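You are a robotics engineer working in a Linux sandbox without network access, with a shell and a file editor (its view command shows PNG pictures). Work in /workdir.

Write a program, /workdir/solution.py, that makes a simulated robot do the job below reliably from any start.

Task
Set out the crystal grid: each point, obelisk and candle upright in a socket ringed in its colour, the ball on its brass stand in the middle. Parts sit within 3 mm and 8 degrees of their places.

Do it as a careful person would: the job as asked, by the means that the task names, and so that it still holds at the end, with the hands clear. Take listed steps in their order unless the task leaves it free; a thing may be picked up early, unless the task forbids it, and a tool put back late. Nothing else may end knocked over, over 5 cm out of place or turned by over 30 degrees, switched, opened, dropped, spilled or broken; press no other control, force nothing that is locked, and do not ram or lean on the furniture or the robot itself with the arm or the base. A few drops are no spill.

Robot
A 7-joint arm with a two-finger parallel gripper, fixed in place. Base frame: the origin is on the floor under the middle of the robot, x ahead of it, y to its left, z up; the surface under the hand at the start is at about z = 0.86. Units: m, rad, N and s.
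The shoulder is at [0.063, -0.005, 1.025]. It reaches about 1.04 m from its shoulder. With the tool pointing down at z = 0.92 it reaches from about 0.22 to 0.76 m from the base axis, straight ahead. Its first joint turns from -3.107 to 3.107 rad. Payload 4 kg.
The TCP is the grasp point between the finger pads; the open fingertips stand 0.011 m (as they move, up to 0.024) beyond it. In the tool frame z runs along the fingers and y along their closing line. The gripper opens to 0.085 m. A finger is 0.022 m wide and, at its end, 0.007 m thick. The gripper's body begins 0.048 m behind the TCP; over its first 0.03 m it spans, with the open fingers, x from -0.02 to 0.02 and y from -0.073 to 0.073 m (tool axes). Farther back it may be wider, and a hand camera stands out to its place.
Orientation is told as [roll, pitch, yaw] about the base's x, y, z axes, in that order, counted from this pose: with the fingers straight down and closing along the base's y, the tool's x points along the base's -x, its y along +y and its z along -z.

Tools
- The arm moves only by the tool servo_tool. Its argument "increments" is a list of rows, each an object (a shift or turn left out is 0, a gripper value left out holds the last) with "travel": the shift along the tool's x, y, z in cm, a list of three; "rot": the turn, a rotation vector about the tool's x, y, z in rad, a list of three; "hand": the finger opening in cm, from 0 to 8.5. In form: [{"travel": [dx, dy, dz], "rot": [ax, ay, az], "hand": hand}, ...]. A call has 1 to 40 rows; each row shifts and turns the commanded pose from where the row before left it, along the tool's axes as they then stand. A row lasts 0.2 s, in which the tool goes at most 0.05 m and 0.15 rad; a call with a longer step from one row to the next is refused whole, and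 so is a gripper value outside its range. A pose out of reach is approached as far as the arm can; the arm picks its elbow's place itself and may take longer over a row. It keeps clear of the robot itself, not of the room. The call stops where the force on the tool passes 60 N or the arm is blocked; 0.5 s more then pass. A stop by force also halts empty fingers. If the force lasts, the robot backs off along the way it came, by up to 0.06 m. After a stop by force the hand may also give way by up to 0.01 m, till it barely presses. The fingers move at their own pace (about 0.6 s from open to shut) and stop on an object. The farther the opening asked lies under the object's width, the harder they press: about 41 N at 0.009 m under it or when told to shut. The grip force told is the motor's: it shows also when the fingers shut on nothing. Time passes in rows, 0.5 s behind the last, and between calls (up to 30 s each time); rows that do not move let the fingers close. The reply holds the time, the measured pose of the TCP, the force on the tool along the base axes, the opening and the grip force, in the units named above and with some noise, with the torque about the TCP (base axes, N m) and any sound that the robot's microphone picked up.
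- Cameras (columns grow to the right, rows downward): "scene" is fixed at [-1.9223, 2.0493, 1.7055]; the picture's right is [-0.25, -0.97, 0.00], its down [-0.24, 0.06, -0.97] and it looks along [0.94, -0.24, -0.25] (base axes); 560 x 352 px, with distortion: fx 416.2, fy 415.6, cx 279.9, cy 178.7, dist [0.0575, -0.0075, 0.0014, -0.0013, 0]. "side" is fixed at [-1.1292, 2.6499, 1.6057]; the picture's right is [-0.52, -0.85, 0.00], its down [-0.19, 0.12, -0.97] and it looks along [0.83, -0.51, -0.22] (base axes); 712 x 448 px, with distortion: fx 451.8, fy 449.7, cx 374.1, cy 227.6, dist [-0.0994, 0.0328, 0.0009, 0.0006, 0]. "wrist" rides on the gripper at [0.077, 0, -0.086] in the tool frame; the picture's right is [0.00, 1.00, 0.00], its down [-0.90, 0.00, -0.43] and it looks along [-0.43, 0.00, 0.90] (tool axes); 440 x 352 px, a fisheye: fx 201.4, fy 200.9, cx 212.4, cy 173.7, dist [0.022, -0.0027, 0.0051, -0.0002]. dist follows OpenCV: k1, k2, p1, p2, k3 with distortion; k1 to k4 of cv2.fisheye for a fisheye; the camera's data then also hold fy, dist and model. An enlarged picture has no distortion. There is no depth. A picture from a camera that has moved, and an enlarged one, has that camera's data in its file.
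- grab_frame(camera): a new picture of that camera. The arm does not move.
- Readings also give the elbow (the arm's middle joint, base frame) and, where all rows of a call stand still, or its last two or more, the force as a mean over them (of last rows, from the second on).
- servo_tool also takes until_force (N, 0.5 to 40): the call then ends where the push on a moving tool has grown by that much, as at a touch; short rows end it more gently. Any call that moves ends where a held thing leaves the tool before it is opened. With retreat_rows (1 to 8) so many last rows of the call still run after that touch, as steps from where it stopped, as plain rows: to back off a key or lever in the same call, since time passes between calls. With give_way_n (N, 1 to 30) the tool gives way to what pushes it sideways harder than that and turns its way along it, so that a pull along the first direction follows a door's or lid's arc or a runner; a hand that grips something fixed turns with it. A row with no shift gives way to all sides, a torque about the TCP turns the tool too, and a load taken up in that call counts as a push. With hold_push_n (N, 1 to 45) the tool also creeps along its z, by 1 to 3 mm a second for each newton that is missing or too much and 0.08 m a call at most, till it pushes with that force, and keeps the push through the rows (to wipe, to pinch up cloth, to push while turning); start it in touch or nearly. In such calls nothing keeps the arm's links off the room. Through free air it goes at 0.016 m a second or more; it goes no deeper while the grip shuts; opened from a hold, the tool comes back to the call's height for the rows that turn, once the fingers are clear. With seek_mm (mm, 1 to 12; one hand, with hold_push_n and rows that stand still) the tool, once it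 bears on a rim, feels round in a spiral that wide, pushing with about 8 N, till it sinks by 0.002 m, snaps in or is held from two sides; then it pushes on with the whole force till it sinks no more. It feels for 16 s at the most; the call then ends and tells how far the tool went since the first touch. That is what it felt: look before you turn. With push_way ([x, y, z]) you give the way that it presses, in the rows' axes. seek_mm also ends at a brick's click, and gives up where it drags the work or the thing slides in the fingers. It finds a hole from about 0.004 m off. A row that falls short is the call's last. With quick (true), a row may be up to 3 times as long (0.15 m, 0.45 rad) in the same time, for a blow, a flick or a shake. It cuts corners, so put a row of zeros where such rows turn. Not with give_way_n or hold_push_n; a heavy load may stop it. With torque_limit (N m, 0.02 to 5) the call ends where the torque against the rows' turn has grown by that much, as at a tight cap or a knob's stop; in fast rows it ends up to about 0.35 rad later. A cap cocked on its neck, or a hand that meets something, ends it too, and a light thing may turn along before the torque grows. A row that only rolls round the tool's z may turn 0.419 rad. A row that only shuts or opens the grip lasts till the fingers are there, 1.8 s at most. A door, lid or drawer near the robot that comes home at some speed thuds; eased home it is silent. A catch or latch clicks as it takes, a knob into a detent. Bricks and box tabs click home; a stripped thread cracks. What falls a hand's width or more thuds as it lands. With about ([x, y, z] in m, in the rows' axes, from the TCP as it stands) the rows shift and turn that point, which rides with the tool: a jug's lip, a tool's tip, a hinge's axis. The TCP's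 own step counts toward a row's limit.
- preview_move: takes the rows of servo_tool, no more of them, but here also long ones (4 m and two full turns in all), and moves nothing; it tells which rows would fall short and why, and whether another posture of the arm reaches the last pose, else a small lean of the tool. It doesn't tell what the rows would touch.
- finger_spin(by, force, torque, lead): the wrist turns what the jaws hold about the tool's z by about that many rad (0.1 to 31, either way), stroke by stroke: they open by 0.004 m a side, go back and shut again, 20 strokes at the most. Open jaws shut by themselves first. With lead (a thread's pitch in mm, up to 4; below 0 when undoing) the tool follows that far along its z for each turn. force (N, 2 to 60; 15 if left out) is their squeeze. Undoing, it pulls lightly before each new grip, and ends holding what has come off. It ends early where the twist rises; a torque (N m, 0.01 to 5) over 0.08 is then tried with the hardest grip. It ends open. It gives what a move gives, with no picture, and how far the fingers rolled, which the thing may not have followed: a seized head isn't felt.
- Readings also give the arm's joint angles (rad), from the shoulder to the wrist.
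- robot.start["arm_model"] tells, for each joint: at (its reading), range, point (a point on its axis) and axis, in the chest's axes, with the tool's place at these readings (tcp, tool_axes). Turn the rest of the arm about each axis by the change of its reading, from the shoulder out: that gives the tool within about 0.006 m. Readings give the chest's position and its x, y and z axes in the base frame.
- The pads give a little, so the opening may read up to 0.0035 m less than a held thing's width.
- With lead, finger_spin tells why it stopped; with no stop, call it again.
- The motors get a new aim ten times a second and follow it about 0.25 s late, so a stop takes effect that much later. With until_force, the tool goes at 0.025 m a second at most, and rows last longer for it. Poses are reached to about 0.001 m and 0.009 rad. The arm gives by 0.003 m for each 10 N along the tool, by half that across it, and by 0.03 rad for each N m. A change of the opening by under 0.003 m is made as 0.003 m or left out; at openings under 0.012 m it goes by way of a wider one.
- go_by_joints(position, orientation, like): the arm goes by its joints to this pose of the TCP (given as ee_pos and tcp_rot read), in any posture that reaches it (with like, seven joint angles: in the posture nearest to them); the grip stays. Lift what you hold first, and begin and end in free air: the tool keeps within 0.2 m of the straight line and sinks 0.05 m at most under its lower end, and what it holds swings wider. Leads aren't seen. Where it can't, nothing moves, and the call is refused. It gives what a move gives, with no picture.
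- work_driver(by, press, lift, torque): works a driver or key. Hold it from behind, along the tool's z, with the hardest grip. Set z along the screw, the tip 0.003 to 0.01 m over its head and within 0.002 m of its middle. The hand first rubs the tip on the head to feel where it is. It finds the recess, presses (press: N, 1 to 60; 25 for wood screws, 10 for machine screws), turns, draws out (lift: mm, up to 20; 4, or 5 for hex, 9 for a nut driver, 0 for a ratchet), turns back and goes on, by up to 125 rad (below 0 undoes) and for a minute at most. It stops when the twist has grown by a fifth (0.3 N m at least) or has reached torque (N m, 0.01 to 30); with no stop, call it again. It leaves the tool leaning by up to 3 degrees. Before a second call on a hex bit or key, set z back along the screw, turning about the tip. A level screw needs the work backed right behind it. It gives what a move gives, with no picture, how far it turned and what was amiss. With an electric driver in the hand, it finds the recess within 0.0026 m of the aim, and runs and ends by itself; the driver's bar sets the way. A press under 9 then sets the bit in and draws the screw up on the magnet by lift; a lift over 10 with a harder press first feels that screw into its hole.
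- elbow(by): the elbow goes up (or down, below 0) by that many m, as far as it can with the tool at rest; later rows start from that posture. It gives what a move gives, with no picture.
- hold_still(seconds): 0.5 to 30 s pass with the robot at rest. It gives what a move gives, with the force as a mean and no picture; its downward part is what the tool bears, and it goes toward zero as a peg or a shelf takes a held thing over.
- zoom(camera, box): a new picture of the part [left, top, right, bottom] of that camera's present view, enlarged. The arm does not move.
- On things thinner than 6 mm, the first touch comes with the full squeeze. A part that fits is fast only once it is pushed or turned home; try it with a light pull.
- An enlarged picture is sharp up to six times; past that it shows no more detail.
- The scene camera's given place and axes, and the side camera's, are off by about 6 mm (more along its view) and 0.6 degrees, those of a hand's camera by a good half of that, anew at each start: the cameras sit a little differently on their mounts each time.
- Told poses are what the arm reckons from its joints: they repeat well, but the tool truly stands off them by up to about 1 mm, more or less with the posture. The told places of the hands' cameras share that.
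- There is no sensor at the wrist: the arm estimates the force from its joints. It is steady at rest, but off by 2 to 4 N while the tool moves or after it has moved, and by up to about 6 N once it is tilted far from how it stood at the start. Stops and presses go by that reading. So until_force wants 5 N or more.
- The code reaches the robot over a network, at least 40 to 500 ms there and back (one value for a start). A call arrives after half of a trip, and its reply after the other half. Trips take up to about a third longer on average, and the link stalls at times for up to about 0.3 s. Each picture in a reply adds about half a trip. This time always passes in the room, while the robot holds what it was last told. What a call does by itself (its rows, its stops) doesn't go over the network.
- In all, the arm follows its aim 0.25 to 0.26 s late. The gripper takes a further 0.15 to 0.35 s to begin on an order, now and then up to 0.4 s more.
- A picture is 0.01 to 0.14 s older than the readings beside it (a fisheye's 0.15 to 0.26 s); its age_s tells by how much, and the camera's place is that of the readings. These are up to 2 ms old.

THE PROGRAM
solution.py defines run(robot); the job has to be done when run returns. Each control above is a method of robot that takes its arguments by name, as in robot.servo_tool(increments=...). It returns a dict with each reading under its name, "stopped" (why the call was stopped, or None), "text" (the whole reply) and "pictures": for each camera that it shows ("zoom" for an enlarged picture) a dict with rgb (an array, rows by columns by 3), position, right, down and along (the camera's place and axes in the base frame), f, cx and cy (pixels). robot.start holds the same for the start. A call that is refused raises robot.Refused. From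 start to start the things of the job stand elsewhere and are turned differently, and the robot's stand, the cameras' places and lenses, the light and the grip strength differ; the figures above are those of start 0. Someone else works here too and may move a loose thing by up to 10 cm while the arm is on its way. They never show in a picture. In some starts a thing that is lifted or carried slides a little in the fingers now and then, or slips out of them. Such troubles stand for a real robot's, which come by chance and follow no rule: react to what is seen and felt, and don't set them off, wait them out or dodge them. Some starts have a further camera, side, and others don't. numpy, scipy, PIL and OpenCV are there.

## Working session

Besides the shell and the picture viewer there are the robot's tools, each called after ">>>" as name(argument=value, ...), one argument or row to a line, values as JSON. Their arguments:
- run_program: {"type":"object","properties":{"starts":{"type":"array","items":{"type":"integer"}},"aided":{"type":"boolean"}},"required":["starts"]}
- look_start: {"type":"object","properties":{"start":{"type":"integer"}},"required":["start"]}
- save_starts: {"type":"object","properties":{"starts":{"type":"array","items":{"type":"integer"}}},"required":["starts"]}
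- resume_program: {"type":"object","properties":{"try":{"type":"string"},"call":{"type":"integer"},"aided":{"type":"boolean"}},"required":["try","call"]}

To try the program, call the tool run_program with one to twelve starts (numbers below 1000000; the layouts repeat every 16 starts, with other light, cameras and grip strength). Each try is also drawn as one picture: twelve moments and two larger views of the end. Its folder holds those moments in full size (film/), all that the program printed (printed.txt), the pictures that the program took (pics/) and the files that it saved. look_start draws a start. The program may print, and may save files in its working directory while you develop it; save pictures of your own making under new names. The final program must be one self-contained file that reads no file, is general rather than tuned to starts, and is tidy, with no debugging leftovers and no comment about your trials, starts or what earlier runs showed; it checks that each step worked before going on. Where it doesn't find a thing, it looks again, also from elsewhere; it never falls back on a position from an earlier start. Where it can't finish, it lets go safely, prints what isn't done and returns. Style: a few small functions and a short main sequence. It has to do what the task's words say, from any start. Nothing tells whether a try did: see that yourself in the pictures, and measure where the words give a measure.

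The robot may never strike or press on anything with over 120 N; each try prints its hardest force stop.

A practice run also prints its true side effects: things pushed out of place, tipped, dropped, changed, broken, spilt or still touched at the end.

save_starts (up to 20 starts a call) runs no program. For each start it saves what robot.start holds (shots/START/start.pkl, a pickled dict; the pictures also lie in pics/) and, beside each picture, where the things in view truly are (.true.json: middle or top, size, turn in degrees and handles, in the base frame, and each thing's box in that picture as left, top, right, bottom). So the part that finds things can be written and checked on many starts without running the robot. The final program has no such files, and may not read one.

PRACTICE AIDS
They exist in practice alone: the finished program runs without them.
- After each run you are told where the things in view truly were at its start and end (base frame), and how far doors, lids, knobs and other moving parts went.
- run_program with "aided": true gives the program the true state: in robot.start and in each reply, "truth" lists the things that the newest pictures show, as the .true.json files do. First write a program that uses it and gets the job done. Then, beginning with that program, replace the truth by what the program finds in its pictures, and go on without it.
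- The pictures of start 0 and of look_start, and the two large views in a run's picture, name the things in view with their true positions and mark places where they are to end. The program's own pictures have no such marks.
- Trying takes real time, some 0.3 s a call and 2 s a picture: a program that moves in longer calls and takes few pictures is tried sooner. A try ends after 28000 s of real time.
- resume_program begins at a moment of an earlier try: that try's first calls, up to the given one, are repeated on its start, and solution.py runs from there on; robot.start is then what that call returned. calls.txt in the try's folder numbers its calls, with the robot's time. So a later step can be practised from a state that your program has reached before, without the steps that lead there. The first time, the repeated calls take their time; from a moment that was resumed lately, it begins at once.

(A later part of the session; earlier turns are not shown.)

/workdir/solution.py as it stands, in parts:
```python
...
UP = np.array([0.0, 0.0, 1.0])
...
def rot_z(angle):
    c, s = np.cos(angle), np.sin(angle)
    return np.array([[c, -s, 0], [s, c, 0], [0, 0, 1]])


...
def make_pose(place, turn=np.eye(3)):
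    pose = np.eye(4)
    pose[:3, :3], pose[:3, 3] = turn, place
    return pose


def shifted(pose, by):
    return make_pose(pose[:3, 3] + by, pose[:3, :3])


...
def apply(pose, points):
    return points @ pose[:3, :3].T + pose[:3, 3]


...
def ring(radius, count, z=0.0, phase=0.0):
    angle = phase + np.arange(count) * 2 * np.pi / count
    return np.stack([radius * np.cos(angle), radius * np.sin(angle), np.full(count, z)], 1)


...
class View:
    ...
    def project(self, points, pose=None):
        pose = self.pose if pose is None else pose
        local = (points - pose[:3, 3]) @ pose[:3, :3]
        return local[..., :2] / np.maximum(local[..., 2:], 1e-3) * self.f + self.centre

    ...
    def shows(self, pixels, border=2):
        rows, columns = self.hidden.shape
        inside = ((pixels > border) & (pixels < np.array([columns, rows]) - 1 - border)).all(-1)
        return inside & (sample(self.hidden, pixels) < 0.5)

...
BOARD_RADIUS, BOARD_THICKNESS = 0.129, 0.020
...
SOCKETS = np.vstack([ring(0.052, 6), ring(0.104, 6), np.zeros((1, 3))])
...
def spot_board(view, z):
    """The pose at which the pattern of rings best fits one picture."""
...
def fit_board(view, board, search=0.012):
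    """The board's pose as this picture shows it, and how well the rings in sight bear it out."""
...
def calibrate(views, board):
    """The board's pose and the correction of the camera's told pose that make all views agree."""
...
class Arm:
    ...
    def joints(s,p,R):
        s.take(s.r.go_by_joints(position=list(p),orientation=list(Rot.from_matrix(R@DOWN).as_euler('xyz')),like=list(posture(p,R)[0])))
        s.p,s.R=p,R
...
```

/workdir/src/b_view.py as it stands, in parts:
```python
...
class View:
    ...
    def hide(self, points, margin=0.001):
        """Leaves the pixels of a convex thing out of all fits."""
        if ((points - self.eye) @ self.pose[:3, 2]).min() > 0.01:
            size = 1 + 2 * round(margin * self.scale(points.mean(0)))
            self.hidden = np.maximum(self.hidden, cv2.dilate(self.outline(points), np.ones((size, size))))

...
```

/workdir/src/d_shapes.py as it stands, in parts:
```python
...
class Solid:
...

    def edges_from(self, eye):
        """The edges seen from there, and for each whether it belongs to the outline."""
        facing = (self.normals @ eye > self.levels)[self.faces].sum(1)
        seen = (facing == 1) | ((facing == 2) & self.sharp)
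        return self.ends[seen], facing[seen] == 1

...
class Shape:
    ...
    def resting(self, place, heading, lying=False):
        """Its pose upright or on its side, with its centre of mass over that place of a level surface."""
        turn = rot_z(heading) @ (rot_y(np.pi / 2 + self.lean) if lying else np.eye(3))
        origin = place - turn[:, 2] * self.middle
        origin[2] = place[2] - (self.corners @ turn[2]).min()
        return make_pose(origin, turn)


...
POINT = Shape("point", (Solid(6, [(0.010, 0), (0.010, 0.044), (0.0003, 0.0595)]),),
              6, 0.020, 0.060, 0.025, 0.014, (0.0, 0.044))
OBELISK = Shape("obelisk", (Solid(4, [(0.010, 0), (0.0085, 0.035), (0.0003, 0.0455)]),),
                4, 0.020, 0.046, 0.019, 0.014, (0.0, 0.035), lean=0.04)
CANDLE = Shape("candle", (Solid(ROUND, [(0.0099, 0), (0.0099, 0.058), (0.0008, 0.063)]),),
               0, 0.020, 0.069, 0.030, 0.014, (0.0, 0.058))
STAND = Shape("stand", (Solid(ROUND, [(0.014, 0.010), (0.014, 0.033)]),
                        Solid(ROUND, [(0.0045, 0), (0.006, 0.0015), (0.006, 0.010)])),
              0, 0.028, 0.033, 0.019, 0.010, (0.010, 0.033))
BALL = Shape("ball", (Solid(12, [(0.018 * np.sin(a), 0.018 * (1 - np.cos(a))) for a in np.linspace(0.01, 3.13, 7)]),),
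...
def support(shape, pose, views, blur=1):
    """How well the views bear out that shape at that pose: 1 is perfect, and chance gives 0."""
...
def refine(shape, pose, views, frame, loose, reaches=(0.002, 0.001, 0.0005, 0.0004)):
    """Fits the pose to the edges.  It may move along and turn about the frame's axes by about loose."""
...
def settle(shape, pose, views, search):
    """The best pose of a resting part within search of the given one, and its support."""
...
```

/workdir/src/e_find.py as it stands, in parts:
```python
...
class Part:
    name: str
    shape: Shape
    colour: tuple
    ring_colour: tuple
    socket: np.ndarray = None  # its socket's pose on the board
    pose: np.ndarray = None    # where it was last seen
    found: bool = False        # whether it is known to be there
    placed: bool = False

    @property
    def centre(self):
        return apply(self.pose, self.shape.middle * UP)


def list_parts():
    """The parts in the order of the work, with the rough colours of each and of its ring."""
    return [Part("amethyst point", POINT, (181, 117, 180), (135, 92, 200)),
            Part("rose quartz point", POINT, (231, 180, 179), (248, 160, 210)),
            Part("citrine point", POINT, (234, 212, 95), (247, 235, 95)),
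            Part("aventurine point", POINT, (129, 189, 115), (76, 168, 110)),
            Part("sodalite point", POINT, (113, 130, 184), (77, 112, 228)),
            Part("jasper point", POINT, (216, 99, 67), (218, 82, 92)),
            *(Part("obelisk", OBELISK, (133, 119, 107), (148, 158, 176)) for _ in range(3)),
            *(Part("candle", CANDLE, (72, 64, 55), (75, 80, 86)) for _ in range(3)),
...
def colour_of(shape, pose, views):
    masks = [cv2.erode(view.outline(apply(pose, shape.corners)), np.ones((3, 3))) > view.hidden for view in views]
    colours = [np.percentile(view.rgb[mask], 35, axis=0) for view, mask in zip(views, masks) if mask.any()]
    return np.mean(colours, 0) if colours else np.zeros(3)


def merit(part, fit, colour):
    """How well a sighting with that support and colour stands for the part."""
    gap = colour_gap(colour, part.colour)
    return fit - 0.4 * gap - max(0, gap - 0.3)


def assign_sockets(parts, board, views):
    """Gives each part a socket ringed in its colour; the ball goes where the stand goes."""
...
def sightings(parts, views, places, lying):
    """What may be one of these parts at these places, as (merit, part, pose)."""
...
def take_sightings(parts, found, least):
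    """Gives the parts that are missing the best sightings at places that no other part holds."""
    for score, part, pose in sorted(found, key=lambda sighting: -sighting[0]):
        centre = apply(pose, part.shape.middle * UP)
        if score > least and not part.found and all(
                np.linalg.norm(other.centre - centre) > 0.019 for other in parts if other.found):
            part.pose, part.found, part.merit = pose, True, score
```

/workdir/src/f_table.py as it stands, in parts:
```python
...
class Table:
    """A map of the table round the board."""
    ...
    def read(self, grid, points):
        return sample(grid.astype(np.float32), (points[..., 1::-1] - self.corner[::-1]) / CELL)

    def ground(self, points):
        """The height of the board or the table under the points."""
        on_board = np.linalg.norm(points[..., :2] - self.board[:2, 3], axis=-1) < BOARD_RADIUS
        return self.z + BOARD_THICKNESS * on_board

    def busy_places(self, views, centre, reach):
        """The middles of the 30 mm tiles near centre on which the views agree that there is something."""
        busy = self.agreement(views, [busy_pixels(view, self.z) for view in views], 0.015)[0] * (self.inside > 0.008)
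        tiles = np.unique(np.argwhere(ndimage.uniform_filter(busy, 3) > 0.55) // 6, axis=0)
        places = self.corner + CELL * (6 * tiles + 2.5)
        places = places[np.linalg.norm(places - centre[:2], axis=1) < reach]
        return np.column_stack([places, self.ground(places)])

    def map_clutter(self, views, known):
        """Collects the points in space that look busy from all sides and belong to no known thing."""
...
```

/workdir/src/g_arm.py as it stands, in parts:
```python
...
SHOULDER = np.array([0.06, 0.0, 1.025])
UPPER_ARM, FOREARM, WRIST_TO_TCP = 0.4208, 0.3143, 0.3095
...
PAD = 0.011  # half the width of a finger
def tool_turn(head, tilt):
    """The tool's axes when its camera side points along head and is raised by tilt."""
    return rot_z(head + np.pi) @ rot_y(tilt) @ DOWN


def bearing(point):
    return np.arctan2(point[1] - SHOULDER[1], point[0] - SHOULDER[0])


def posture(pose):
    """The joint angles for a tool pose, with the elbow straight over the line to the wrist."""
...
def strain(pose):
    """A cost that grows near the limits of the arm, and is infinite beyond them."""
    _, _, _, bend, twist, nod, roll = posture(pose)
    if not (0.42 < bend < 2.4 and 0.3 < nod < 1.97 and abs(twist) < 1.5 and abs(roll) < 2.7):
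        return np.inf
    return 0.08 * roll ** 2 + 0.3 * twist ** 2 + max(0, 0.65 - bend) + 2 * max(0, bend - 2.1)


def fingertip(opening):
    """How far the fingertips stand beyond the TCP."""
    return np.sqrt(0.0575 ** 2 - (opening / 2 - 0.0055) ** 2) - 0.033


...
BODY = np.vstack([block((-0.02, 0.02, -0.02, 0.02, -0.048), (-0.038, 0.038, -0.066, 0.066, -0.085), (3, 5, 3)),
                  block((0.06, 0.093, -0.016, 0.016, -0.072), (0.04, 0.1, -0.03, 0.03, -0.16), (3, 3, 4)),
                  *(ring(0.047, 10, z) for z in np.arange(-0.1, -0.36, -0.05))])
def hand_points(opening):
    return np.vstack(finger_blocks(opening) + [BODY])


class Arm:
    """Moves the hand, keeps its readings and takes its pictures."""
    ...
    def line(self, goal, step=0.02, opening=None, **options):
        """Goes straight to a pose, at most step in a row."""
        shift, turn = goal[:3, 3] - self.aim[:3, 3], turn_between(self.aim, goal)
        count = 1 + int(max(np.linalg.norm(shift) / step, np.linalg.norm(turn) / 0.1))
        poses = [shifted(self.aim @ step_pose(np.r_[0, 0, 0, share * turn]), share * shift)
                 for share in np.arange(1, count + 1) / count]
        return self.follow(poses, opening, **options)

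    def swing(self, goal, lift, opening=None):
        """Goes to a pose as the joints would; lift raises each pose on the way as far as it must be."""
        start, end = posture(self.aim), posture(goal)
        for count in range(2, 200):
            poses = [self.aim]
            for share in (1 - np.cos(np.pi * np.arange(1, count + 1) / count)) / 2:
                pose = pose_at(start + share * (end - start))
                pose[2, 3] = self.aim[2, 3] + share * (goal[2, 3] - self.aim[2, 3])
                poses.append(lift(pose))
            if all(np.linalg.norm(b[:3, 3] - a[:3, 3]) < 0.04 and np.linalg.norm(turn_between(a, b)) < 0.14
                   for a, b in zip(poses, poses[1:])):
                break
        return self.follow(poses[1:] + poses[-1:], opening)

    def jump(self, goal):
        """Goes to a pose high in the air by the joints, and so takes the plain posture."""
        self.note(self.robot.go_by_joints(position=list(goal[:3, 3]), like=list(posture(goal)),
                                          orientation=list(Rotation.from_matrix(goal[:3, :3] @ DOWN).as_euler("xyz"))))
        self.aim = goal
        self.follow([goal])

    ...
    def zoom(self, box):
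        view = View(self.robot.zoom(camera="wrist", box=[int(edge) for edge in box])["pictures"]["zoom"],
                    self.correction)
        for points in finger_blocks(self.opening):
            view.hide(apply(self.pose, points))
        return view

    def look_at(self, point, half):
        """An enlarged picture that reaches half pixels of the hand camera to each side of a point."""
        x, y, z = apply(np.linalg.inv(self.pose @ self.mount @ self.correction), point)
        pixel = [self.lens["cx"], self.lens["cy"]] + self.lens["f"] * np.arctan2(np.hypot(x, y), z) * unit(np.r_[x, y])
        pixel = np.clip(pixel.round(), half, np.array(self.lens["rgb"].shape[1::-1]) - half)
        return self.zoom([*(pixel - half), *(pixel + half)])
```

```bash
cd /workdir && python - <<'EOF'
s=open('src/g_arm.py').read()
s=s.replace('''    _, _, _, bend, twist, nod, roll = posture(pose)
    if not (0.42 < bend < 2.4 and 0.3 < nod < 1.97 and abs(twist) < 1.5 and abs(roll) < 2.7):
        return np.inf
    return 0.08 * roll ** 2 + 0.3 * twist ** 2 + max(0, 0.65 - bend) + 2 * max(0, bend - 2.1)
''','''    _, lean, _, bend, twist, nod, roll = posture(pose)
    out = UPPER_ARM * np.sin(lean) + FOREARM * np.sin(lean + bend)
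    if not (0.42 < bend < 2.4 and out > 0.25 and 0.3 < nod < 1.97 and abs(twist) < 1.5 and abs(roll) < 2.8):
        return np.inf
    return 0.08 * roll ** 2 + 0.3 * twist ** 2 + max(0, 0.65 - bend) + 8 * max(0, 0.33 - out)
''')
open('src/g_arm.py','w').write(s)
s=open('src/d_shapes.py').read()
s=s.replace('''    def edges_from(self, eye):
        if self.name == "ball":''','''    @property
    def skin(self):
        """Points along all its edges."""
        return np.vstack([np.linspace(a, b, 2 + int(np.linalg.norm(b - a) / 0.005))[:-1]
                          for solid in self.solids for a, b in solid.ends])

    @property
    def turns(self):
        """The turns about its axis that leave it looking the same."""
        count = self.sides or 24
        return [make_pose(np.zeros(3), rot_z(2 * np.pi * index / count)) for index in range(count)]

    def edges_from(self, eye):
        if self.name == "ball":''')
s=s.replace("0.014, (0.0, 0.044))","0.014, (0.032, 0.040))").replace("0.014, (0.0, 0.035)","0.014, (0.026, 0.033)").replace("0.014, (0.0, 0.058))","0.014, (0.038, 0.050))").replace("0.010, (0.010, 0.033))","0.010, (0.022, 0.030))")
open('src/d_shapes.py','w').write(s)
s=open('src/e_find.py').read()
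s=s.replace('''    def centre(self):
        return apply(self.pose, self.shape.middle * UP)
''','''    def centre(self):
        return apply(self.pose, self.shape.middle * UP)

    @property
    def upright(self):
        return self.pose[2, 2] > 0.9
''')
open('src/e_find.py','w').write(s)
EOF
cat > src/h_plan.py <<'EOF'


# ---------------------------------------------------------------- choosing a grip

CLEAR = 0.105  # the height over the table at which the hand and its load travel
SPARE = 0.016  # how much wider than a part the fingers open
BITE = 0.010   # how far the fingertips reach past a part's axis


@dataclass
class Move:
    cost: float
    pick: np.ndarray  # the tool's pose at the part
    hold: np.ndarray  # the part's pose in the tool's axes
    goal: np.ndarray  # the part's pose at the end


def aloft(table, pose, points):
    """The tool pose, raised until these points of the hand and its load clear all on the table."""
    return shifted(pose, max(0, table.z + CLEAR - apply(pose, points)[:, 2].min()) * UP)


def hand_cost(table, others, clutter, pose, points, load):
    """The cost of lowering the hand to a pose: strain, and nearness to parts, clutter and walls."""
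    cost = strain(pose) + strain(aloft(table, pose, np.vstack([points, load])))
    points = apply(pose, points)
    if cost == np.inf or (points[:, 2] - table.ground(points)).min() < 0.001:
        return np.inf
    to_parts = others.query(points, distance_upper_bound=0.03)[0]
    to_clutter = clutter.query(points, distance_upper_bound=0.03)[0]
    to_wall = table.read(table.room, points).min()
    return (cost + 30 * np.exp(-to_parts.min() / 0.004) + 0.3 * np.exp(-to_clutter / 0.005).sum()
            + 60 * max(0, 0.015 - to_wall))


def grips(part):
    """Tool poses in the part's own axes, closing on its sides at several tilts, with a cost for each."""
    shape = part.shape
    for tilt in np.radians([0, 10, 20, 27, 34, 41, 48, -10, -20, -30] if part.upright else
                           [-90, -60, -50, -40, -30, 30, 40, 50, 60, 90]):
        along, across = abs(np.cos(tilt)), abs(np.sin(tilt))
        if part.upright:
            turn, bite = tool_turn(np.pi / 2, tilt), BITE
            height = np.clip(shape.depth + 0.005 + bite * along + PAD * across, *shape.hold)
            cost = 3 * abs(tilt)
        else:
            turn, bite = tool_turn(0, tilt), min(BITE, (shape.width / 2 - 0.002 - PAD * along) / across)
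            height, cost = shape.middle, 100 * (BITE - bite)
        yield make_pose(height * UP + (bite - fingertip(shape.width)) * turn[:, 2], turn), cost


def plan_move(table, parts, part, goals):
    """The cheapest way to bring a part to one of the goals, which are poses with a cost each."""
    standing = [apply(other.pose, other.shape.skin) for other in parts if other.found and other is not part]
    others, clutter = cKDTree(np.vstack(standing + [np.zeros((1, 3))])), cKDTree(table.clutter)
    points, best = hand_points(2 * part.shape.radius + SPARE), Move(np.inf, None, None, None)
    starts = [part.pose @ turn for turn in part.shape.turns if part.upright or abs(turn[0, 0]) > 0.999]
    for grip, cost in grips(part):
        hold = np.linalg.inv(grip)
        load = apply(hold, part.shape.corners)

        def cheapest(choices):
            return min(((extra + hand_cost(table, others, clutter, pose @ grip, points, load), pose)
                        for pose, extra in choices), key=lambda choice: choice[0])

        pick_cost, start = cheapest((pose, 0) for pose in starts)
        if cost + pick_cost < best.cost:
            goal_cost, goal = cheapest(goals)
            if cost + pick_cost + goal_cost < best.cost:
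                best = Move(cost + pick_cost + goal_cost, start @ grip, hold, goal)
    return best


def free_spot(table, parts):
    """A place on the table within easy reach that has much room round it."""
    things = np.vstack([table.clutter, apply(table.board, ring(BOARD_RADIUS, 40))]
                       + [apply(part.pose, part.shape.corners) for part in parts if part.found])
    room = np.minimum(cKDTree(things[:, :2]).query(table.cells[..., :2])[0], table.inside)
    room[table.ground(table.cells) > table.z] = 0
    reach = np.linalg.norm((table.cells - SHOULDER)[..., :2], axis=2)
    away = np.linalg.norm(table.cells - table.board[:3, 3], axis=2)
    worth = np.minimum(room, 0.11) - 0.4 * np.maximum(abs(reach - 0.55) - 0.05, 0) - 0.05 * away
    return table.cells[np.unravel_index(worth.argmax(), worth.shape)]


def goals_for(table, parts, part):
    """An upright part goes to its socket; a lying one is first stood up, or else laid where that can be done."""
    if part.upright:
        return [(table.board @ part.socket @ turn, 0) for turn in part.shape.turns]
    spot = free_spot(table, parts)
    return ([(part.shape.resting(spot, heading), 0) for heading in np.arange(24) * np.pi / 12]
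            + [(part.shape.resting(spot, bearing(spot) + side, True) @ turn, 5)
               for side in (-np.pi / 2, np.pi / 2) for turn in part.shape.turns if abs(turn[0, 0]) > 0.999])
EOF
cat > src/i_look.py <<'EOF'


# ---------------------------------------------------------------- looking

TABLE_HEIGHT = 0.86
WIDE_BOXES = ([20, 10, 230, 205], [107, 0, 317, 205], [195, 10, 405, 205])


class Trouble(Exception):
    """A step did not work."""


def lookout(towards, turn=0.0, tilt=0.1):
    """A pose high over the table, from which the hand camera sees most of it."""
    return make_pose(SHOULDER + rot_z(towards) @ [0.45, 0, 0.125], tool_turn(towards + turn, tilt))


def viewpoint(arm, home, target, head, tilt, height, allowed=lambda pose: True):
    """A pose with the camera that high over the target, drawn toward home as far as need be."""
    turn = tool_turn(head, tilt)
    ray = turn @ [-0.15, 0, 1]
    wanted = target + ray * height / ray[2] - turn @ arm.mount[:3, 3]
    for share in np.linspace(0, 1, 41):
        pose = make_pose(wanted + share * (home[:3, 3] - wanted) * [1, 1, 0], turn)
        if strain(pose) < np.inf and allowed(pose):
            return pose
    return home


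def find_board(arm):
    """The rough pose of the board."""
    towards = bearing(arm.pose[:3, 3])
    arm.jump(lookout(towards))
    for turn, tilt in ((0, 0.1), (0.9, 0.35), (-0.9, 0.35), (0, 0.4), (0, -0.2)):
        arm.swing(lookout(towards, turn, tilt), opening=0.085)
        fits = []
        for view in map(arm.zoom, WIDE_BOXES):
            board, fit = fit_board(view, spot_board(view, TABLE_HEIGHT + BOARD_THICKNESS))
            fits.append((fit * view.shows(view.project(apply(board, SOCKETS))).mean(), board))
        fit, board = max(fits, key=lambda found: found[0])
        if fit > 0.35:
            return board
    raise Trouble("the board is not to be seen")


def study_board(arm, parts, board):
    """Calibrates the camera on the rings, gives the parts their sockets and returns the board's pose."""
    centre, views = board[:3, 3], []
    for turn, tilt, height in ((0, 0.45, 0.22), (-1.3, 0, 0.29), (-2.5, -0.35, 0.25), (2.5, 0, 0.19), (1.3, 0.2, 0.2)):
        arm.swing(viewpoint(arm, lookout(bearing(centre)), centre, bearing(centre) + turn, tilt, height))
        views.append(arm.look_at(centre, 75))
    board, arm.correction = calibrate(views, board)
    for view in views:
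        view.pose = view.told @ arm.correction
    if np.median([fit_board(view, board, 0.001)[1] for view in views]) < 0.5:
        raise Trouble("the views of the board do not agree")
    assign_sockets(parts, board, views)
    return board


def travel(arm, table, goal, load=np.zeros((0, 3)), opening=None):
    """Goes up, across at a safe height and stops over the goal."""
    points = np.vstack([hand_points(arm.opening), load])
    if abs(arm.joints[0] - posture(arm.pose)[0]) > 0.8 and not len(load):
        home = lookout(bearing(table.board[:3, 3]))
        arm.line(aloft(table, arm.aim, points))
        arm.swing(home, lambda pose: aloft(table, pose, points))
        arm.jump(home)
    high = aloft(table, arm.aim, points)
    if high[2, 3] > arm.aim[2, 3] + 0.003 and not arm.line(high):
        raise Trouble(f"stopped on the way up: {arm.stopped}")
    if not arm.swing(aloft(table, goal, points), lambda pose: aloft(table, pose, points), opening):
        raise Trouble(f"stopped on the way: {arm.stopped}")


def scan(arm, table, targets, height=0.30, half=100):
    """A view of each of the targets from above."""
    home, views = lookout(bearing(table.board[:3, 3])), []
    for target in targets:
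        tilt = np.interp(np.linalg.norm((target - SHOULDER)[:2]), [0.35, 0.9], [0.0, 0.4])
        travel(arm, table, viewpoint(arm, home, target, bearing(target), tilt, height,
                                     lambda pose: table.read(table.room, apply(pose, BODY)).min() > 0.02), opening=0.085)
        views.append(arm.look_at(target, half))
    return views


def spread_over(table, pitch, shift=0.0):
    """Places on a grid over the reachable part of the table, row by row."""
    towards, targets = rot_z(bearing(table.board[:3, 3])), []
    for row in range(-4, 5):
        for column in np.arange(-4, 5)[::1 if row % 2 else -1]:
            place = table.board[:3, 3] + towards @ [pitch * (column + shift), pitch * (row + shift), -BOARD_THICKNESS]
            if (table.read(table.inside, place) > -0.03 and np.linalg.norm(place - table.board[:3, 3]) < 0.5
                    and np.linalg.norm((place - SHOULDER)[:2]) < 0.9):
                targets.append(place)
    return targets


def find_parts(table, parts, views, centre, reach):
    """Looks in the views for the missing parts: first for upright ones, then for lying ones too."""
    places, found = table.busy_places(views, centre, reach), []
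    for lying, least in ((False, 0.5), (True, 0.33)):
        found += [(score, part, pose)
                  for score, part, pose in sightings([p for p in parts if not p.found], views, places, lying)
                  if abs(apply(pose, part.shape.corners)[:, 2].min()
                         - table.ground(apply(pose, part.shape.middle * UP))) < 0.005]
        take_sightings(parts, found, least)


def survey(arm, board, parts):
    """Maps the table and finds the parts on it."""
    arm.swing(lookout(bearing(board[:3, 3])), opening=0.085)
    wide = [arm.zoom(box) for box in WIDE_BOXES]
    views = scan(arm, Table(board, wide), spread_over(Table(board, wide), 0.14))
    table = Table(board, wide + views)
    find_parts(table, parts, views, board[:3, 3], 0.6)
    disc = np.vstack([ring(BOARD_RADIUS, 24), ring(BOARD_RADIUS, 24, -BOARD_THICKNESS)])
    table.map_clutter(views, [apply(board, disc)] + [apply(p.pose, p.shape.corners) for p in parts if p.found])
    return table


def search(arm, table, parts, part):
    """Looks for a missing part round where it was last seen, and then all over the table."""
    if part.pose is not None:
        centre = np.r_[part.centre[:2], table.z]
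        find_parts(table, parts, scan(arm, table, centre + ring(0.06, 4, phase=np.pi / 4)), centre, 0.2)
    if not part.found:
        find_parts(table, parts, scan(arm, table, spread_over(table, 0.14, 0.5)), table.board[:3, 3], 0.7)
    if not part.found:
        raise Trouble("not found")
EOF
cat > src/j_job.py <<'EOF'


# ---------------------------------------------------------------- moving a part

def hide_parts(view, parts, but):
    for part in parts:
        if part.found and part is not but:
            view.hide(apply(part.pose, part.shape.corners))


def choose_move(table, parts, part):
    move = plan_move(table, parts, part, goals_for(table, parts, part))
    if move.cost > 25:
        raise Trouble("no safe grip")
    return move


def close_look(arm, table, part, pick):
    """Measures the part from just over it; tells whether it still is there."""
    travel(arm, table, shifted(pick, -0.09 * pick[:3, 2]), opening=part.shape.width + 0.03)
    view = arm.look_at(part.centre, 36)
    pose, fit = settle(part.shape, part.pose, [view], 0.008)
    part.found = merit(part, fit, colour_of(part.shape, pose, [view])) > 0.4
    if part.found:
        part.pose = pose
    return part.found


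def pick_up(arm, table, part, move):
    """Takes the part and returns its pose in the tool's axes."""
    travel(arm, table, move.pick, opening=2 * part.shape.radius + SPARE)
    if not arm.line(move.pick, until_force=10):
        raise Trouble(f"the fingers met something: {arm.stopped}")
    arm.grip(0)
    if abs(arm.opening - part.shape.width) > 0.006:
        raise Trouble("the grip missed")
    hold = np.linalg.inv(arm.pose) @ part.pose
    return shifted(hold, [0, -apply(hold, part.shape.hold[0] * UP)[1], 0])


def measure_hold(arm, table, parts, part, hold):
    """The part's pose in the fingers and the board's pose, both from one picture."""
    pose = arm.pose @ hold
    view = arm.look_at(apply(pose, 0.012 * UP), 56)
    pose = refine(part.shape, pose, [view], arm.pose @ make_pose([0, 0, 0.014]),
                  [0.001, 0.0005, 0.002, 0.02, 0.05, 0.01])
    fit = support(part.shape, pose, [view])
    view.hide(apply(pose, part.shape.corners))
    hide_parts(view, parts, part)
    board, board_fit = fit_board(view, table.board, 0.003)
    return np.linalg.inv(arm.pose) @ pose, board, fit, board_fit


def insert(arm, table, parts, part, hold, goal):
    shape, load = part.shape, apply(hold, part.shape.corners)
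    hover = shifted(goal, (shape.depth + 0.010) * UP) @ np.linalg.inv(hold)
    travel(arm, table, hover, load)
    if not arm.line(hover, until_force=10):
        raise Trouble(f"the part met something: {arm.stopped}")
    hold, board, fit, board_fit = measure_hold(arm, table, parts, part, hold)
    goal = board @ np.linalg.inv(table.board) @ goal
    seat = goal @ np.linalg.inv(hold)
    arm.line(shifted(seat, (shape.depth + 0.004) * UP))
    arm.line(shifted(seat, -0.008 * UP), 0.002, until_force=8)
    part.pose = goal
    arm.grip(shape.width + 0.012)
    part.placed = True
    arm.line(aloft(table, arm.aim, hand_points(arm.opening)))


def stand_up(arm, table, part, hold, goal):
    seat = goal @ np.linalg.inv(hold)
    travel(arm, table, seat, apply(hold, part.shape.corners))
    arm.line(shifted(seat, 0.01 * UP), until_force=10)
    arm.line(shifted(seat, -0.004 * UP), 0.001, until_force=6)
    part.pose = goal
    arm.grip(2 * part.shape.radius + SPARE)


def advance(arm, table, parts, part):
    if not part.found:
        search(arm, table, parts, part)
    if close_look(arm, table, part, choose_move(table, parts, part).pick):
        move = choose_move(table, parts, part)
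        hold = pick_up(arm, table, part, move)
        if part.upright:
            insert(arm, table, parts, part, hold, move.goal)
        else:
            stand_up(arm, table, part, hold, move.goal)


def run(robot):
    arm, parts = Arm(robot), list_parts()
    table = survey(arm, study_board(arm, parts, find_board(arm)), parts)
    for part in parts:
        for _ in range(4):
            try:
                if not part.placed:
                    advance(arm, table, parts, part)
            except Trouble as trouble:
                print(part.name, trouble)
                part.found = False
                arm.grip(0.04)
    travel(arm, table, lookout(bearing(table.board[:3, 3])))
EOF
sed -i 's/def swing(self, goal, lift, opening=None)/def swing(self, goal, lift=lambda pose: pose, opening=None)/' src/g_arm.py
cat > devhook.py <<'EOF'


# ======== development logging (not part of the final program)
import pickle as _pk, time as _time, traceback as _tb
np.set_printoptions(precision=2, suppress=True, linewidth=200)
_L = open('log.txt', 'w'); _REC = []; _TRUTH = {}
def _log(*a): print(*a, file=_L, flush=True)
class _Spy:
    def __init__(s, r): s.r = r; s.start = r.start; s.Refused = r.Refused; s.n = 0
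    def __getattr__(s, k):
        f = getattr(s.r, k)
        def g(**kw):
            rep = f(**kw); s.n += 1
            o = {a: b for a, b in kw.items() if a != 'increments'}
            if k == 'servo_tool':
                rows = kw['increments']
                _log('  #%d t%.0f servo n%d' % (s.n, rep['time_s'], len(rows)), rows[0].get('hand', ''), o or '', 'p', 1000 * np.array(rep['ee_pos']),
                     'err', 1000 * (np.array(rep['ee_pos']) - _ARM[0].aim[:3, 3]), 'F', np.array(rep['wrist_force']), 'open %.1f' % (1000 * rep['opening']), 'g', rep['grip_force'],
                     'q1 %.2f' % rep['joint angles'][0], rep['stopped'] or '')
                if rep['stopped'] or 'seek_mm' in kw or 'sound' in rep['text'].lower(): _log('     TEXT', ' | '.join(l for l in rep['text'].split('\n') if l.split(':')[0] not in ('time_s','ee_pos','tcp_rot','wrist_force','opening','grip_force','joint angles','elbow','chest position','chest axes'))[:500])
            else: _log('  #%d' % s.n, k, o if k != 'go_by_joints' else '')
            if k == 'zoom':
                _REC.append(dict(n=s.n, pic=rep['pictures']['zoom'], truth=rep.get('truth'), tool=_ARM[0].pose, opening=_ARM[0].opening, corr=_ARM[0].correction, ctx=list(_CTX)))
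            for t in rep.get('truth') or []: _TRUTH[t['name']] = _TRUTH.get(t['name'], [])[-12:] + [t]
            return rep
        return g
_ARM = []; _CTX = []
_init = Arm.__init__
def _i(self, robot): _ARM.append(self); _init(self, robot)
Arm.__init__ = _i
def _ps(T): return '%s r%s' % (1000 * T[:3, 3], np.degrees(Rotation.from_matrix(T[:3, :3]).as_rotvec()))
def _wrap(name, show=None):
    f = globals()[name]
    def g(*a, **k):
        p = [x for x in a if isinstance(x, Part)]
        _CTX.append(name + (':' + p[0].name if p else '')); _log('>', _CTX[-1]); t = _time.process_time()
        try:
            r = f(*a, **k)
            _log('<', name, '%.1fs' % (_time.process_time() - t), show(r, *a) if show else '')
            return r
        except Trouble as e:
            _log('! TROUBLE', name, e); raise
        finally: _CTX.pop()
    globals()[name] = g
def _true_near(part):
    ts = [t for n, v in _TRUTH.items() if part.name in n and (n.split()[-1] == part.shape.name) for t in v]
    if not ts or part.pose is None: return ''
    t = min(ts[::-1], key=lambda t: np.linalg.norm(part.centre[:2] - t['centre'][:2]))
    return 'true d%s tilt %s' % (1000 * (part.centre - t['centre']), t['tilt'])
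def _move(m, *a):
    t = m.pick; return 'cost %.2f tilt %.0f q%s goalq%s' % (m.cost, np.degrees(np.arcsin(t[2, 0])), posture(t), posture(m.goal @ np.linalg.inv(m.hold)))
_wrap('find_board', lambda r, *a: _ps(r))
_wrap('study_board', lambda r, *a: _ps(r) + ' corr ' + _ps(_ARM[0].correction))
_wrap('find_parts', lambda r, t, parts, *a: '; '.join('%s %s %.2f%s' % (p.name[:4], (1000 * p.centre[:2]).round(), p.merit, '' if p.upright else ' LYING') if p.found else p.name + ' MISSING' for p in parts if not p.placed))
_wrap('search'); _wrap('advance')
_wrap('choose_move', _move)
_wrap('close_look', lambda r, arm, t, p, *a: '%s %s' % (r, _true_near(p)))
_wrap('pick_up', lambda r, *a: _ps(r))
for _n, _s in globals().get('_MORE', {}).items(): _wrap(_n, _s)
_wrap('measure_hold', lambda r, arm, t, parts, p, hold: 'dhold %s dboard %s fits %s' % (_ps(np.linalg.inv(hold) @ r[0]), 1000 * (r[1][:3, 3] - t.board[:3, 3]), np.array(r[2:])))
_wrap('insert', lambda r, arm, t, parts, p, *a: 'goal ' + _ps(p.pose))
_run = run
def run(robot):
    try: _run(_Spy(robot))
    except Exception: _log(_tb.format_exc()); print(_tb.format_exc()[-400:])
    _pk.dump(_REC, open('rec.pkl', 'wb'))
EOF
cat > build.sh <<'EOF'
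#!/bin/bash
cd /workdir
cat src/[a-z]_*.py > solution.py
[ "$1" = final ] || cat devhook.py >> solution.py
python -c "import solution" && rm -f log.txt; wc -l solution.py
EOF
chmod +x build.sh; ./build.sh
```

```text
1214 solution.py
```

>>> run_program(
  starts=[1,3],
  aided=true,
)

```text
start 1: the program ran to its end; ended at 581 s after 260 calls; force stops 0; side effects: none; picture: runs/007_start1/film.png
truly, at the start (base frame, m): amethyst point middle [0.77, 0.164, 0.89], turned 3.0 degrees; rose quartz point middle [0.627, -0.283, 0.89], turned -101.0 degrees; citrine point middle [0.587, 0.222, 0.89], turned -180.0 degrees; aventurine point middle [0.555, -0.301, 0.89], turned -108.0 degrees; sodalite point middle [0.472, 0.279, 0.89], turned 28.0 degrees; jasper point middle [0.566, -0.371, 0.89], turned 41.0 degrees; agate obelisk middle [0.666, -0.13, 0.883], turned -106.0 degrees; spell candle middle [0.477, 0.37, 0.891], turned 37.0 degrees; agate obelisk middle [0.535, 0.216, 0.883], turned -127.0 degrees; spell candle middle [0.523, -0.164, 0.891], turned -120.0 degrees; agate obelisk middle [0.699, 0.209, 0.883], turned 151.0 degrees; spell candle middle [0.474, -0.184, 0.891], turned -73.0 degrees; ball stand middle [0.789, -0.018, 0.876], turned 58.0 degrees; crystal ball middle [0.49, -0.311, 0.878], turned -178.0 degrees; grid board middle [0.563, 0.043, 0.87], turned -89.0 degrees; stand block middle [0.608, -0.141, 0.867], turned -89.0 degrees
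truly, at the end (base frame, m): amethyst point middle [0.615, 0.044, 0.9], turned -59.0 degrees; rose quartz point middle [0.588, 0.089, 0.9], turned 62.0 degrees; citrine point middle [0.537, 0.088, 0.9], turned 62.0 degrees; aventurine point middle [0.511, 0.041, 0.9], turned 121.0 degrees; sodalite point middle [0.538, -0.003, 0.9], turned -178.0 degrees; jasper point middle [0.591, -0.002, 0.9], turned -59.0 degrees; agate obelisk middle [0.459, 0.041, 0.893], turned 91.0 degrees; spell candle middle [0.668, 0.045, 0.901], turned -51.0 degrees; agate obelisk middle [0.618, -0.046, 0.893], turned -58.0 degrees; spell candle middle [0.509, 0.132, 0.901], turned 106.0 degrees; agate obelisk middle [0.614, 0.134, 0.893], turned 61.0 degrees; spell candle middle [0.514, -0.048, 0.901], turned -112.0 degrees; ball stand middle [0.564, 0.043, 0.887], turned -59.0 degrees; crystal ball middle [0.564, 0.043, 0.918], turned 64.0 degrees; grid board middle [0.563, 0.043, 0.87], turned -89.0 degrees; stand block middle [0.608, -0.141, 0.867], turned -89.0 degrees
truly, parts that move: cauldron handle turns from 0 (shut) to 207 (open) degrees: -0 at the start, -0 to -0 on the way, -0 at the end

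start 3: the program ran to its end; ended at 615 s after 261 calls; force stops 0; side effects: none; picture: runs/007_start3/film.png
truly, at the start (base frame, m): amethyst point middle [0.529, 0.31, 0.89], turned 158.0 degrees; rose quartz point middle [0.411, -0.353, 0.89], turned -92.0 degrees; citrine point middle [0.55, 0.182, 0.89], turned -169.0 degrees; aventurine point middle [0.46, -0.345, 0.89], turned -15.0 degrees; sodalite point middle [0.636, 0.186, 0.89], turned -71.0 degrees; jasper point middle [0.608, -0.319, 0.89], turned -76.0 degrees; agate obelisk middle [0.515, -0.22, 0.883], turned 4.0 degrees; spell candle middle [0.6, 0.146, 0.891], turned -143.0 degrees; agate obelisk middle [0.593, 0.225, 0.883], turned 23.0 degrees; spell candle middle [0.504, -0.173, 0.891], turned -102.0 degrees; agate obelisk middle [0.743, 0.044, 0.883], turned 137.0 degrees; spell candle middle [0.562, -0.262, 0.891], turned 176.0 degrees; crystal ball middle [0.429, -0.284, 0.878], turned -111.0 degrees; grid board middle [0.559, -0.011, 0.87], turned -95.0 degrees
truly, at the end (base frame, m): amethyst point middle [0.611, -0.016, 0.9], turned 55.0 degrees; rose quartz point middle [0.589, 0.032, 0.9], turned 55.0 degrees; citrine point middle [0.538, 0.035, 0.9], turned 115.0 degrees; aventurine point middle [0.507, -0.007, 0.9], turned -125.0 degrees; sodalite point middle [0.53, -0.054, 0.9], turned 115.0 degrees; jasper point middle [0.581, -0.058, 0.9], turned 175.0 degrees; agate obelisk middle [0.604, -0.105, 0.893], turned 115.0 degrees; spell candle middle [0.663, -0.021, 0.901], turned 122.0 degrees; agate obelisk middle [0.619, 0.074, 0.893], turned -125.0 degrees; spell candle middle [0.495, -0.092, 0.904], turned -151.0 degrees; agate obelisk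 middle [0.456, -0.003, 0.893], turned -95.0 degrees; spell candle middle [0.515, 0.083, 0.901], turned 39.0 degrees; ball stand middle [0.56, -0.012, 0.887], turned 32.0 degrees; crystal ball middle [0.56, -0.012, 0.918], turned 123.0 degrees; grid board middle [0.559, -0.011, 0.87], turned -95.0 degrees; stand block middle [0.583, -0.199, 0.867], turned -95.0 degrees
truly, parts that move: cauldron handle turns from 0 (shut) to 207 (open) degrees: -0 at the start, -0 to -0 on the way, -0 at the end
```

```bash
cd /workdir && grep -v "servo\|zoom" runs/007_start3/log.txt | head -24 | cut -c1-330; echo; grep -n "measure_hold [0-9]" runs/007_start*/log.txt | cut -d: -f3- | cut -c1-200; echo; awk '/> advance:amethyst/,/> advance:rose/' runs/007_start3/log.txt | cut -c1-260
```

```text
> find_board
  #1 go_by_joints 
< find_board 0.8s [562.38 -12.66 883.21] r[ 0.    0.   55.26]
> study_board
< study_board 1.1s [559.38 -10.67 880.54] r[ 0.    0.   55.26] corr [-0.41  1.56  3.26] r[-0.05 -0.28 -0.09]
> find_parts
< find_parts 21.4s amet [529. 311.] 0.74; rose [ 412. -352.] 0.69; citr [550. 182.] 0.62; aven [ 461. -345.] 0.68; soda [636. 186.] 0.72; jasp [ 609. -318.] 0.65; obel [593. 226.] 0.72; obel [743.  45.] 0.68; obel [ 515. -219.] 0.66; cand [ 562. -261.] 0.83; cand [ 504. -172.] 0.79; cand [600. 147.] 0.77; stan [ 658. -226.] 0.63
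> advance:amethyst point
> choose_move:amethyst point
< choose_move 0.1s cost 0.07 tilt 0 q[ 0.59  0.71  0.    1.27 -0.    1.16 -0.46] goalq[-0.03  0.68  0.    1.31 -0.    1.15  0.47]
> close_look:amethyst point
< close_look 0.1s True true d[-0.18  0.69 -4.46] tilt 0
> choose_move:amethyst point
< choose_move 0.1s cost 0.07 tilt 0 q[ 0.59  0.71  0.    1.28 -0.    1.15 -0.44] goalq[-0.03  0.68  0.    1.31 -0.    1.15  0.47]
> pick_up:amethyst point
< pick_up 0.0s [ 0.17 -0.13 46.16] r[-173.69   46.29   -0.08]
> insert:amethyst point
> measure_hold:amethyst point
< measure_hold 0.1s dhold [0.47 0.04 0.38] r[-0.03  0.12 -0.09] dboard [ 0.19 -0.52  0.03] fits [0.83 0.95]
     TEXT ft_torque: [-0.18, 0.23, 0.3] | joints allow a turn about the tool's z of: [2.094, -5.236] | stopped in row 12: the force on the tool changed by as much as was asked; the commanded pose now lies on the row's line, as far along as the tool got
< insert 0.2s goal [611.39 -15.49 866.58] r[  0.     0.   -64.74]
< advance 0.4s 
> advance:rose quartz point
> choose_move:rose quartz point

< measure_hold 0.1s dhold [ 0.26 -0.13  0.99] r[-0.02  0.05  0.06] dboard [ 0.2  -0.75  0.76] fits [0.92 0.97]
< measure_hold 0.1s dhold [ 0.17 -0.83  0.54] r[-0.05 -0.32  0.02] dboard [0.33 0.05 0.09] fits [0.82 0.96]
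< measure_hold 0.1s dhold [ 0.05 -0.12  1.29] r[ 0.05  0.19 -0.03] dboard [ 0.1  -0.14  0.57] fits [0.91 0.97]
< measure_hold 0.1s dhold [-0.13 -0.87  1.01] r[ 0.06  0.04 -0.06] dboard [-0.4  -0.08  0.76] fits [0.82 0.97]
< measure_hold 0.1s dhold [ 0.1  -0.52  0.96] r[0.09 0.09 0.3 ] dboard [-0.59  0.09  0.52] fits [0.87 0.96]
< measure_hold 0.1s dhold [0.4  0.33 1.3 ] r[ 0.14  0.26 -0.05] dboard [-0.07 -0.29  0.57] fits [0.9  0.96]
< measure_hold 0.1s dhold [-0.46 -0.22  0.06] r[ 0.06 -0.14  0.09] dboard [-0.07  0.22  0.38] fits [0.83 0.93]
< measure_hold 0.1s dhold [-0.02 -0.32  0.83] r[ 0.17  0.32 -0.  ] dboard [ 0.46 -0.62  0.16] fits [0.94 0.94]
< measure_hold 0.1s dhold [-0.23  0.24  0.74] r[ 0.14 -0.18 -0.15] dboard [0.57 0.25 0.92] fits [0.81 0.94]
< measure_hold 0.1s dhold [-0.79 -0.27 -0.06] r[-0.04  0.57  0.02] dboard [-0.41 -0.11  0.46] fits [0.77 0.97]
< measure_hold 0.1s dhold [-0.91 -0.98  0.21] r[-0.37  0.39  0.02] dboard [ 0.07 -0.52  0.65] fits [0.77 0.95]
< measure_hold 0.1s dhold [-0.41  0.16 -0.52] r[ 0.25  0.12 -0.01] dboard [0.45 0.56 0.34] fits [0.74 0.96]
< measure_hold 0.1s dhold [-0.13 -0.35 -0.74] r[ 0.05 -0.2   0.04] dboard [-0.22 -0.09  0.49] fits [0.84 0.95]
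< measure_hold 0.1s dhold [-0.2  -0.14  0.07] r[-0.01 -0.05  0.  ] dboard [ 0.02 -0.06 -0.22] fits [0.77 0.93]
< measure_hold 0.1s dhold [0.47 0.04 0.38] r[-0.03  0.12 -0.09] dboard [ 0.19 -0.52  0.03] fits [0.83 0.95]
< measure_hold 0.1s dhold [-0.52 -0.48  0.86] r[-0.12  0.54  0.01] dboard [ 0.1  -0.06 -0.26] fits [0.79 0.96]
< measure_hold 0.1s dhold [ 0.17 -0.54  0.52] r[-0.02  0.08 -0.08] dboard [-0.16 -0.45 -0.1 ] fits [0.89 0.97]
< measure_hold 0.1s dhold [-0.48 -0.4   0.85] r[ 0.08  0.71 -0.07] dboard [-0.24 -0.03  0.25] fits [0.81 0.96]
< measure_hold 0.1s dhold [-0.17 -0.07  1.12] r[ 0.42  0.47 -0.06] dboard [-0.41 -0.48  0.28] fits [0.88 0.97]
< measure_hold 0.1s dhold [-0.35 -0.39  0.56] r[ 0.18  0.12 -0.21] dboard [-0.06 -0.19  0.12] fits [0.83 0.95]
< measure_hold 0.1s dhold [ 0.44 -0.08  0.39] r[ 0.15 -0.43  0.09] dboard [ 0.33 -0.67 -0.09] fits [0.78 0.91]
< measure_hold 0.1s dhold [-0.11  0.4   1.04] r[ 0.26  0.09 -0.11] dboard [-0.22  0.1   1.15] fits [0.79 0.91]
< measure_hold 0.1s dhold [-0.21 -0.06  0.24] r[0.23 0.1  0.18] dboard [-0.   -0.04  0.42] fits [0.7  0.92]
< measure_hold 0.1s dhold [ 0.09 -0.24 -0.12] r[-0.37 -0.29  0.  ] dboard [-0.35 -0.34  0.23] fits [0.54 0.96]
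< measure_hold 0.1s dhold [-0.76  0.42 -0.43] r[ 0.08  0.61 -0.03] dboard [ 0.24 -0.58  0.61] fits [0.7  0.96]
< measure_hold 0.1s dhold [-1.13 -0.49 -0.21] r[-0.3   0.51 -0.  ] dboard [-0.12 -0.77  0.29] fits [0.69 0.97]
< measure_hold 0.1s dhold [-0.09 -0.5  -0.65] r[-1.03 -0.36 -0.12] dboard [ 0.01 -0.22 -0.07] fits [0.86 0.93]
< measure_hold 0.1s dhold [ 0.14 -0.11  0.38] r[0.02 0.01 0.01] dboard [-0.14 -0.32  0.22] fits [0.81 0.89]

> advance:amethyst point
> choose_move:amethyst point
< choose_move 0.1s cost 0.07 tilt 0 q[ 0.59  0.71  0.    1.27 -0.    1.16 -0.46] goalq[-0.03  0.68  0.    1.31 -0.    1.15  0.47]
> close_look:amethyst point
  #74 t138 servo n7 5.0  p [529.2 310.7 996.6] err [-0.1  -0.27 -0.27] F [ 0.9  1.3 -0.7] open 50.0 g 0.0 q1 0.53 
  #75 zoom {'camera': 'wrist', 'box': [176, 121, 248, 193]}
< close_look 0.1s True true d[-0.18  0.69 -4.46] tilt 0
> choose_move:amethyst point
< choose_move 0.1s cost 0.07 tilt 0 q[ 0.59  0.71  0.    1.28 -0.    1.15 -0.44] goalq[-0.03  0.68  0.    1.31 -0.    1.15  0.47]
> pick_up:amethyst point
  #76 t140 servo n3 3.909401076758503  p [528.7 310.6 986.1] err [-0.12 -0.09 -0.54] F [-0.1  1.1 -0.9] open 39.2 g 0.1 q1 0.53 
  #77 t144 servo n4  {'until_force': 10} p [528.6 310.3 906.1] err [-0.22 -0.39 -0.77] F [ 1.  -0.3 -0.9] open 39.2 g 0.0 q1 0.53 
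  #78 t146 servo n1 0  p [528.6 310.4 906.7] err [-0.22 -0.29 -0.17] F [ 1.  -0.2 -0.8] open 20.2 g 23.1 q1 0.53 
< pick_up 0.0s [ 0.17 -0.13 46.16] r[-173.69   46.29   -0.08]
> insert:amethyst point
  #79 t147 servo n6   p [ 528.5  310.5 1012. ] err [-0.32 -0.19  0.25] F [-0.3  0.5 -1.4] open 20.2 g 23.9 q1 0.53 
  #80 t153 servo n22   p [ 610.8  -15.2 1012.7] err [-0.48 -0.48  1.  ] F [ 0.2  1.4 -1.6] open 20.2 g 23.3 q1 0.12 
  #81 t157 servo n4  {'until_force': 10} p [610.7 -14.6 937.8] err [-0.58  0.12  1.1 ] F [ 0.6  0.1 -1.2] open 20.2 g 24.1 q1 0.13 
> measure_hold:amethyst point
  #82 zoom {'camera': 'wrist', 'box': [156, 141, 268, 253]}
< measure_hold 0.1s dhold [0.47 0.04 0.38] r[-0.03  0.12 -0.09] dboard [ 0.19 -0.52  0.03] fits [0.83 0.95]
  #83 t158 servo n1   p [611.2 -14.9 931.1] err [ 0.03 -0.15  0.75] F [ 0.7 -0.4 -0.9] open 20.2 g 23.6 q1 0.13 
  #84 t161 servo n14  {'until_force': 8} p [610.5 -15.2 916.8] err [-0.67 -0.45 12.45] F [ 0.5  0.9 -0.9] open 20.2 g 23.5 q1 0.13 stopped in row 12: the force on the tool changed by as much as was asked; the commanded pose now lies on the row's line, as far a
     TEXT ft_torque: [-0.18, 0.23, 0.3] | joints allow a turn about the tool's z of: [2.094, -5.236] | stopped in row 12: the force on the tool changed by as much as was asked; the commanded pose now lies on the row's line, as far along as the tool got
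  #85 t162 servo n1 3.2  p [610.5 -15.2 916.8] err [0. 0. 0.] F [ 0.8  0.9 -1.1] open 32.0 g 0.1 q1 0.13 
  #86 t164 servo n4   p [610.3 -15.2 988.6] err [-0.2   0.   -0.53] F [-0.6  1.7 -0.7] open 32.0 g 0.0 q1 0.14 
< insert 0.2s goal [611.39 -15.49 866.58] r[  0.     0.   -64.74]
< advance 0.4s 
> advance:rose quartz point
```

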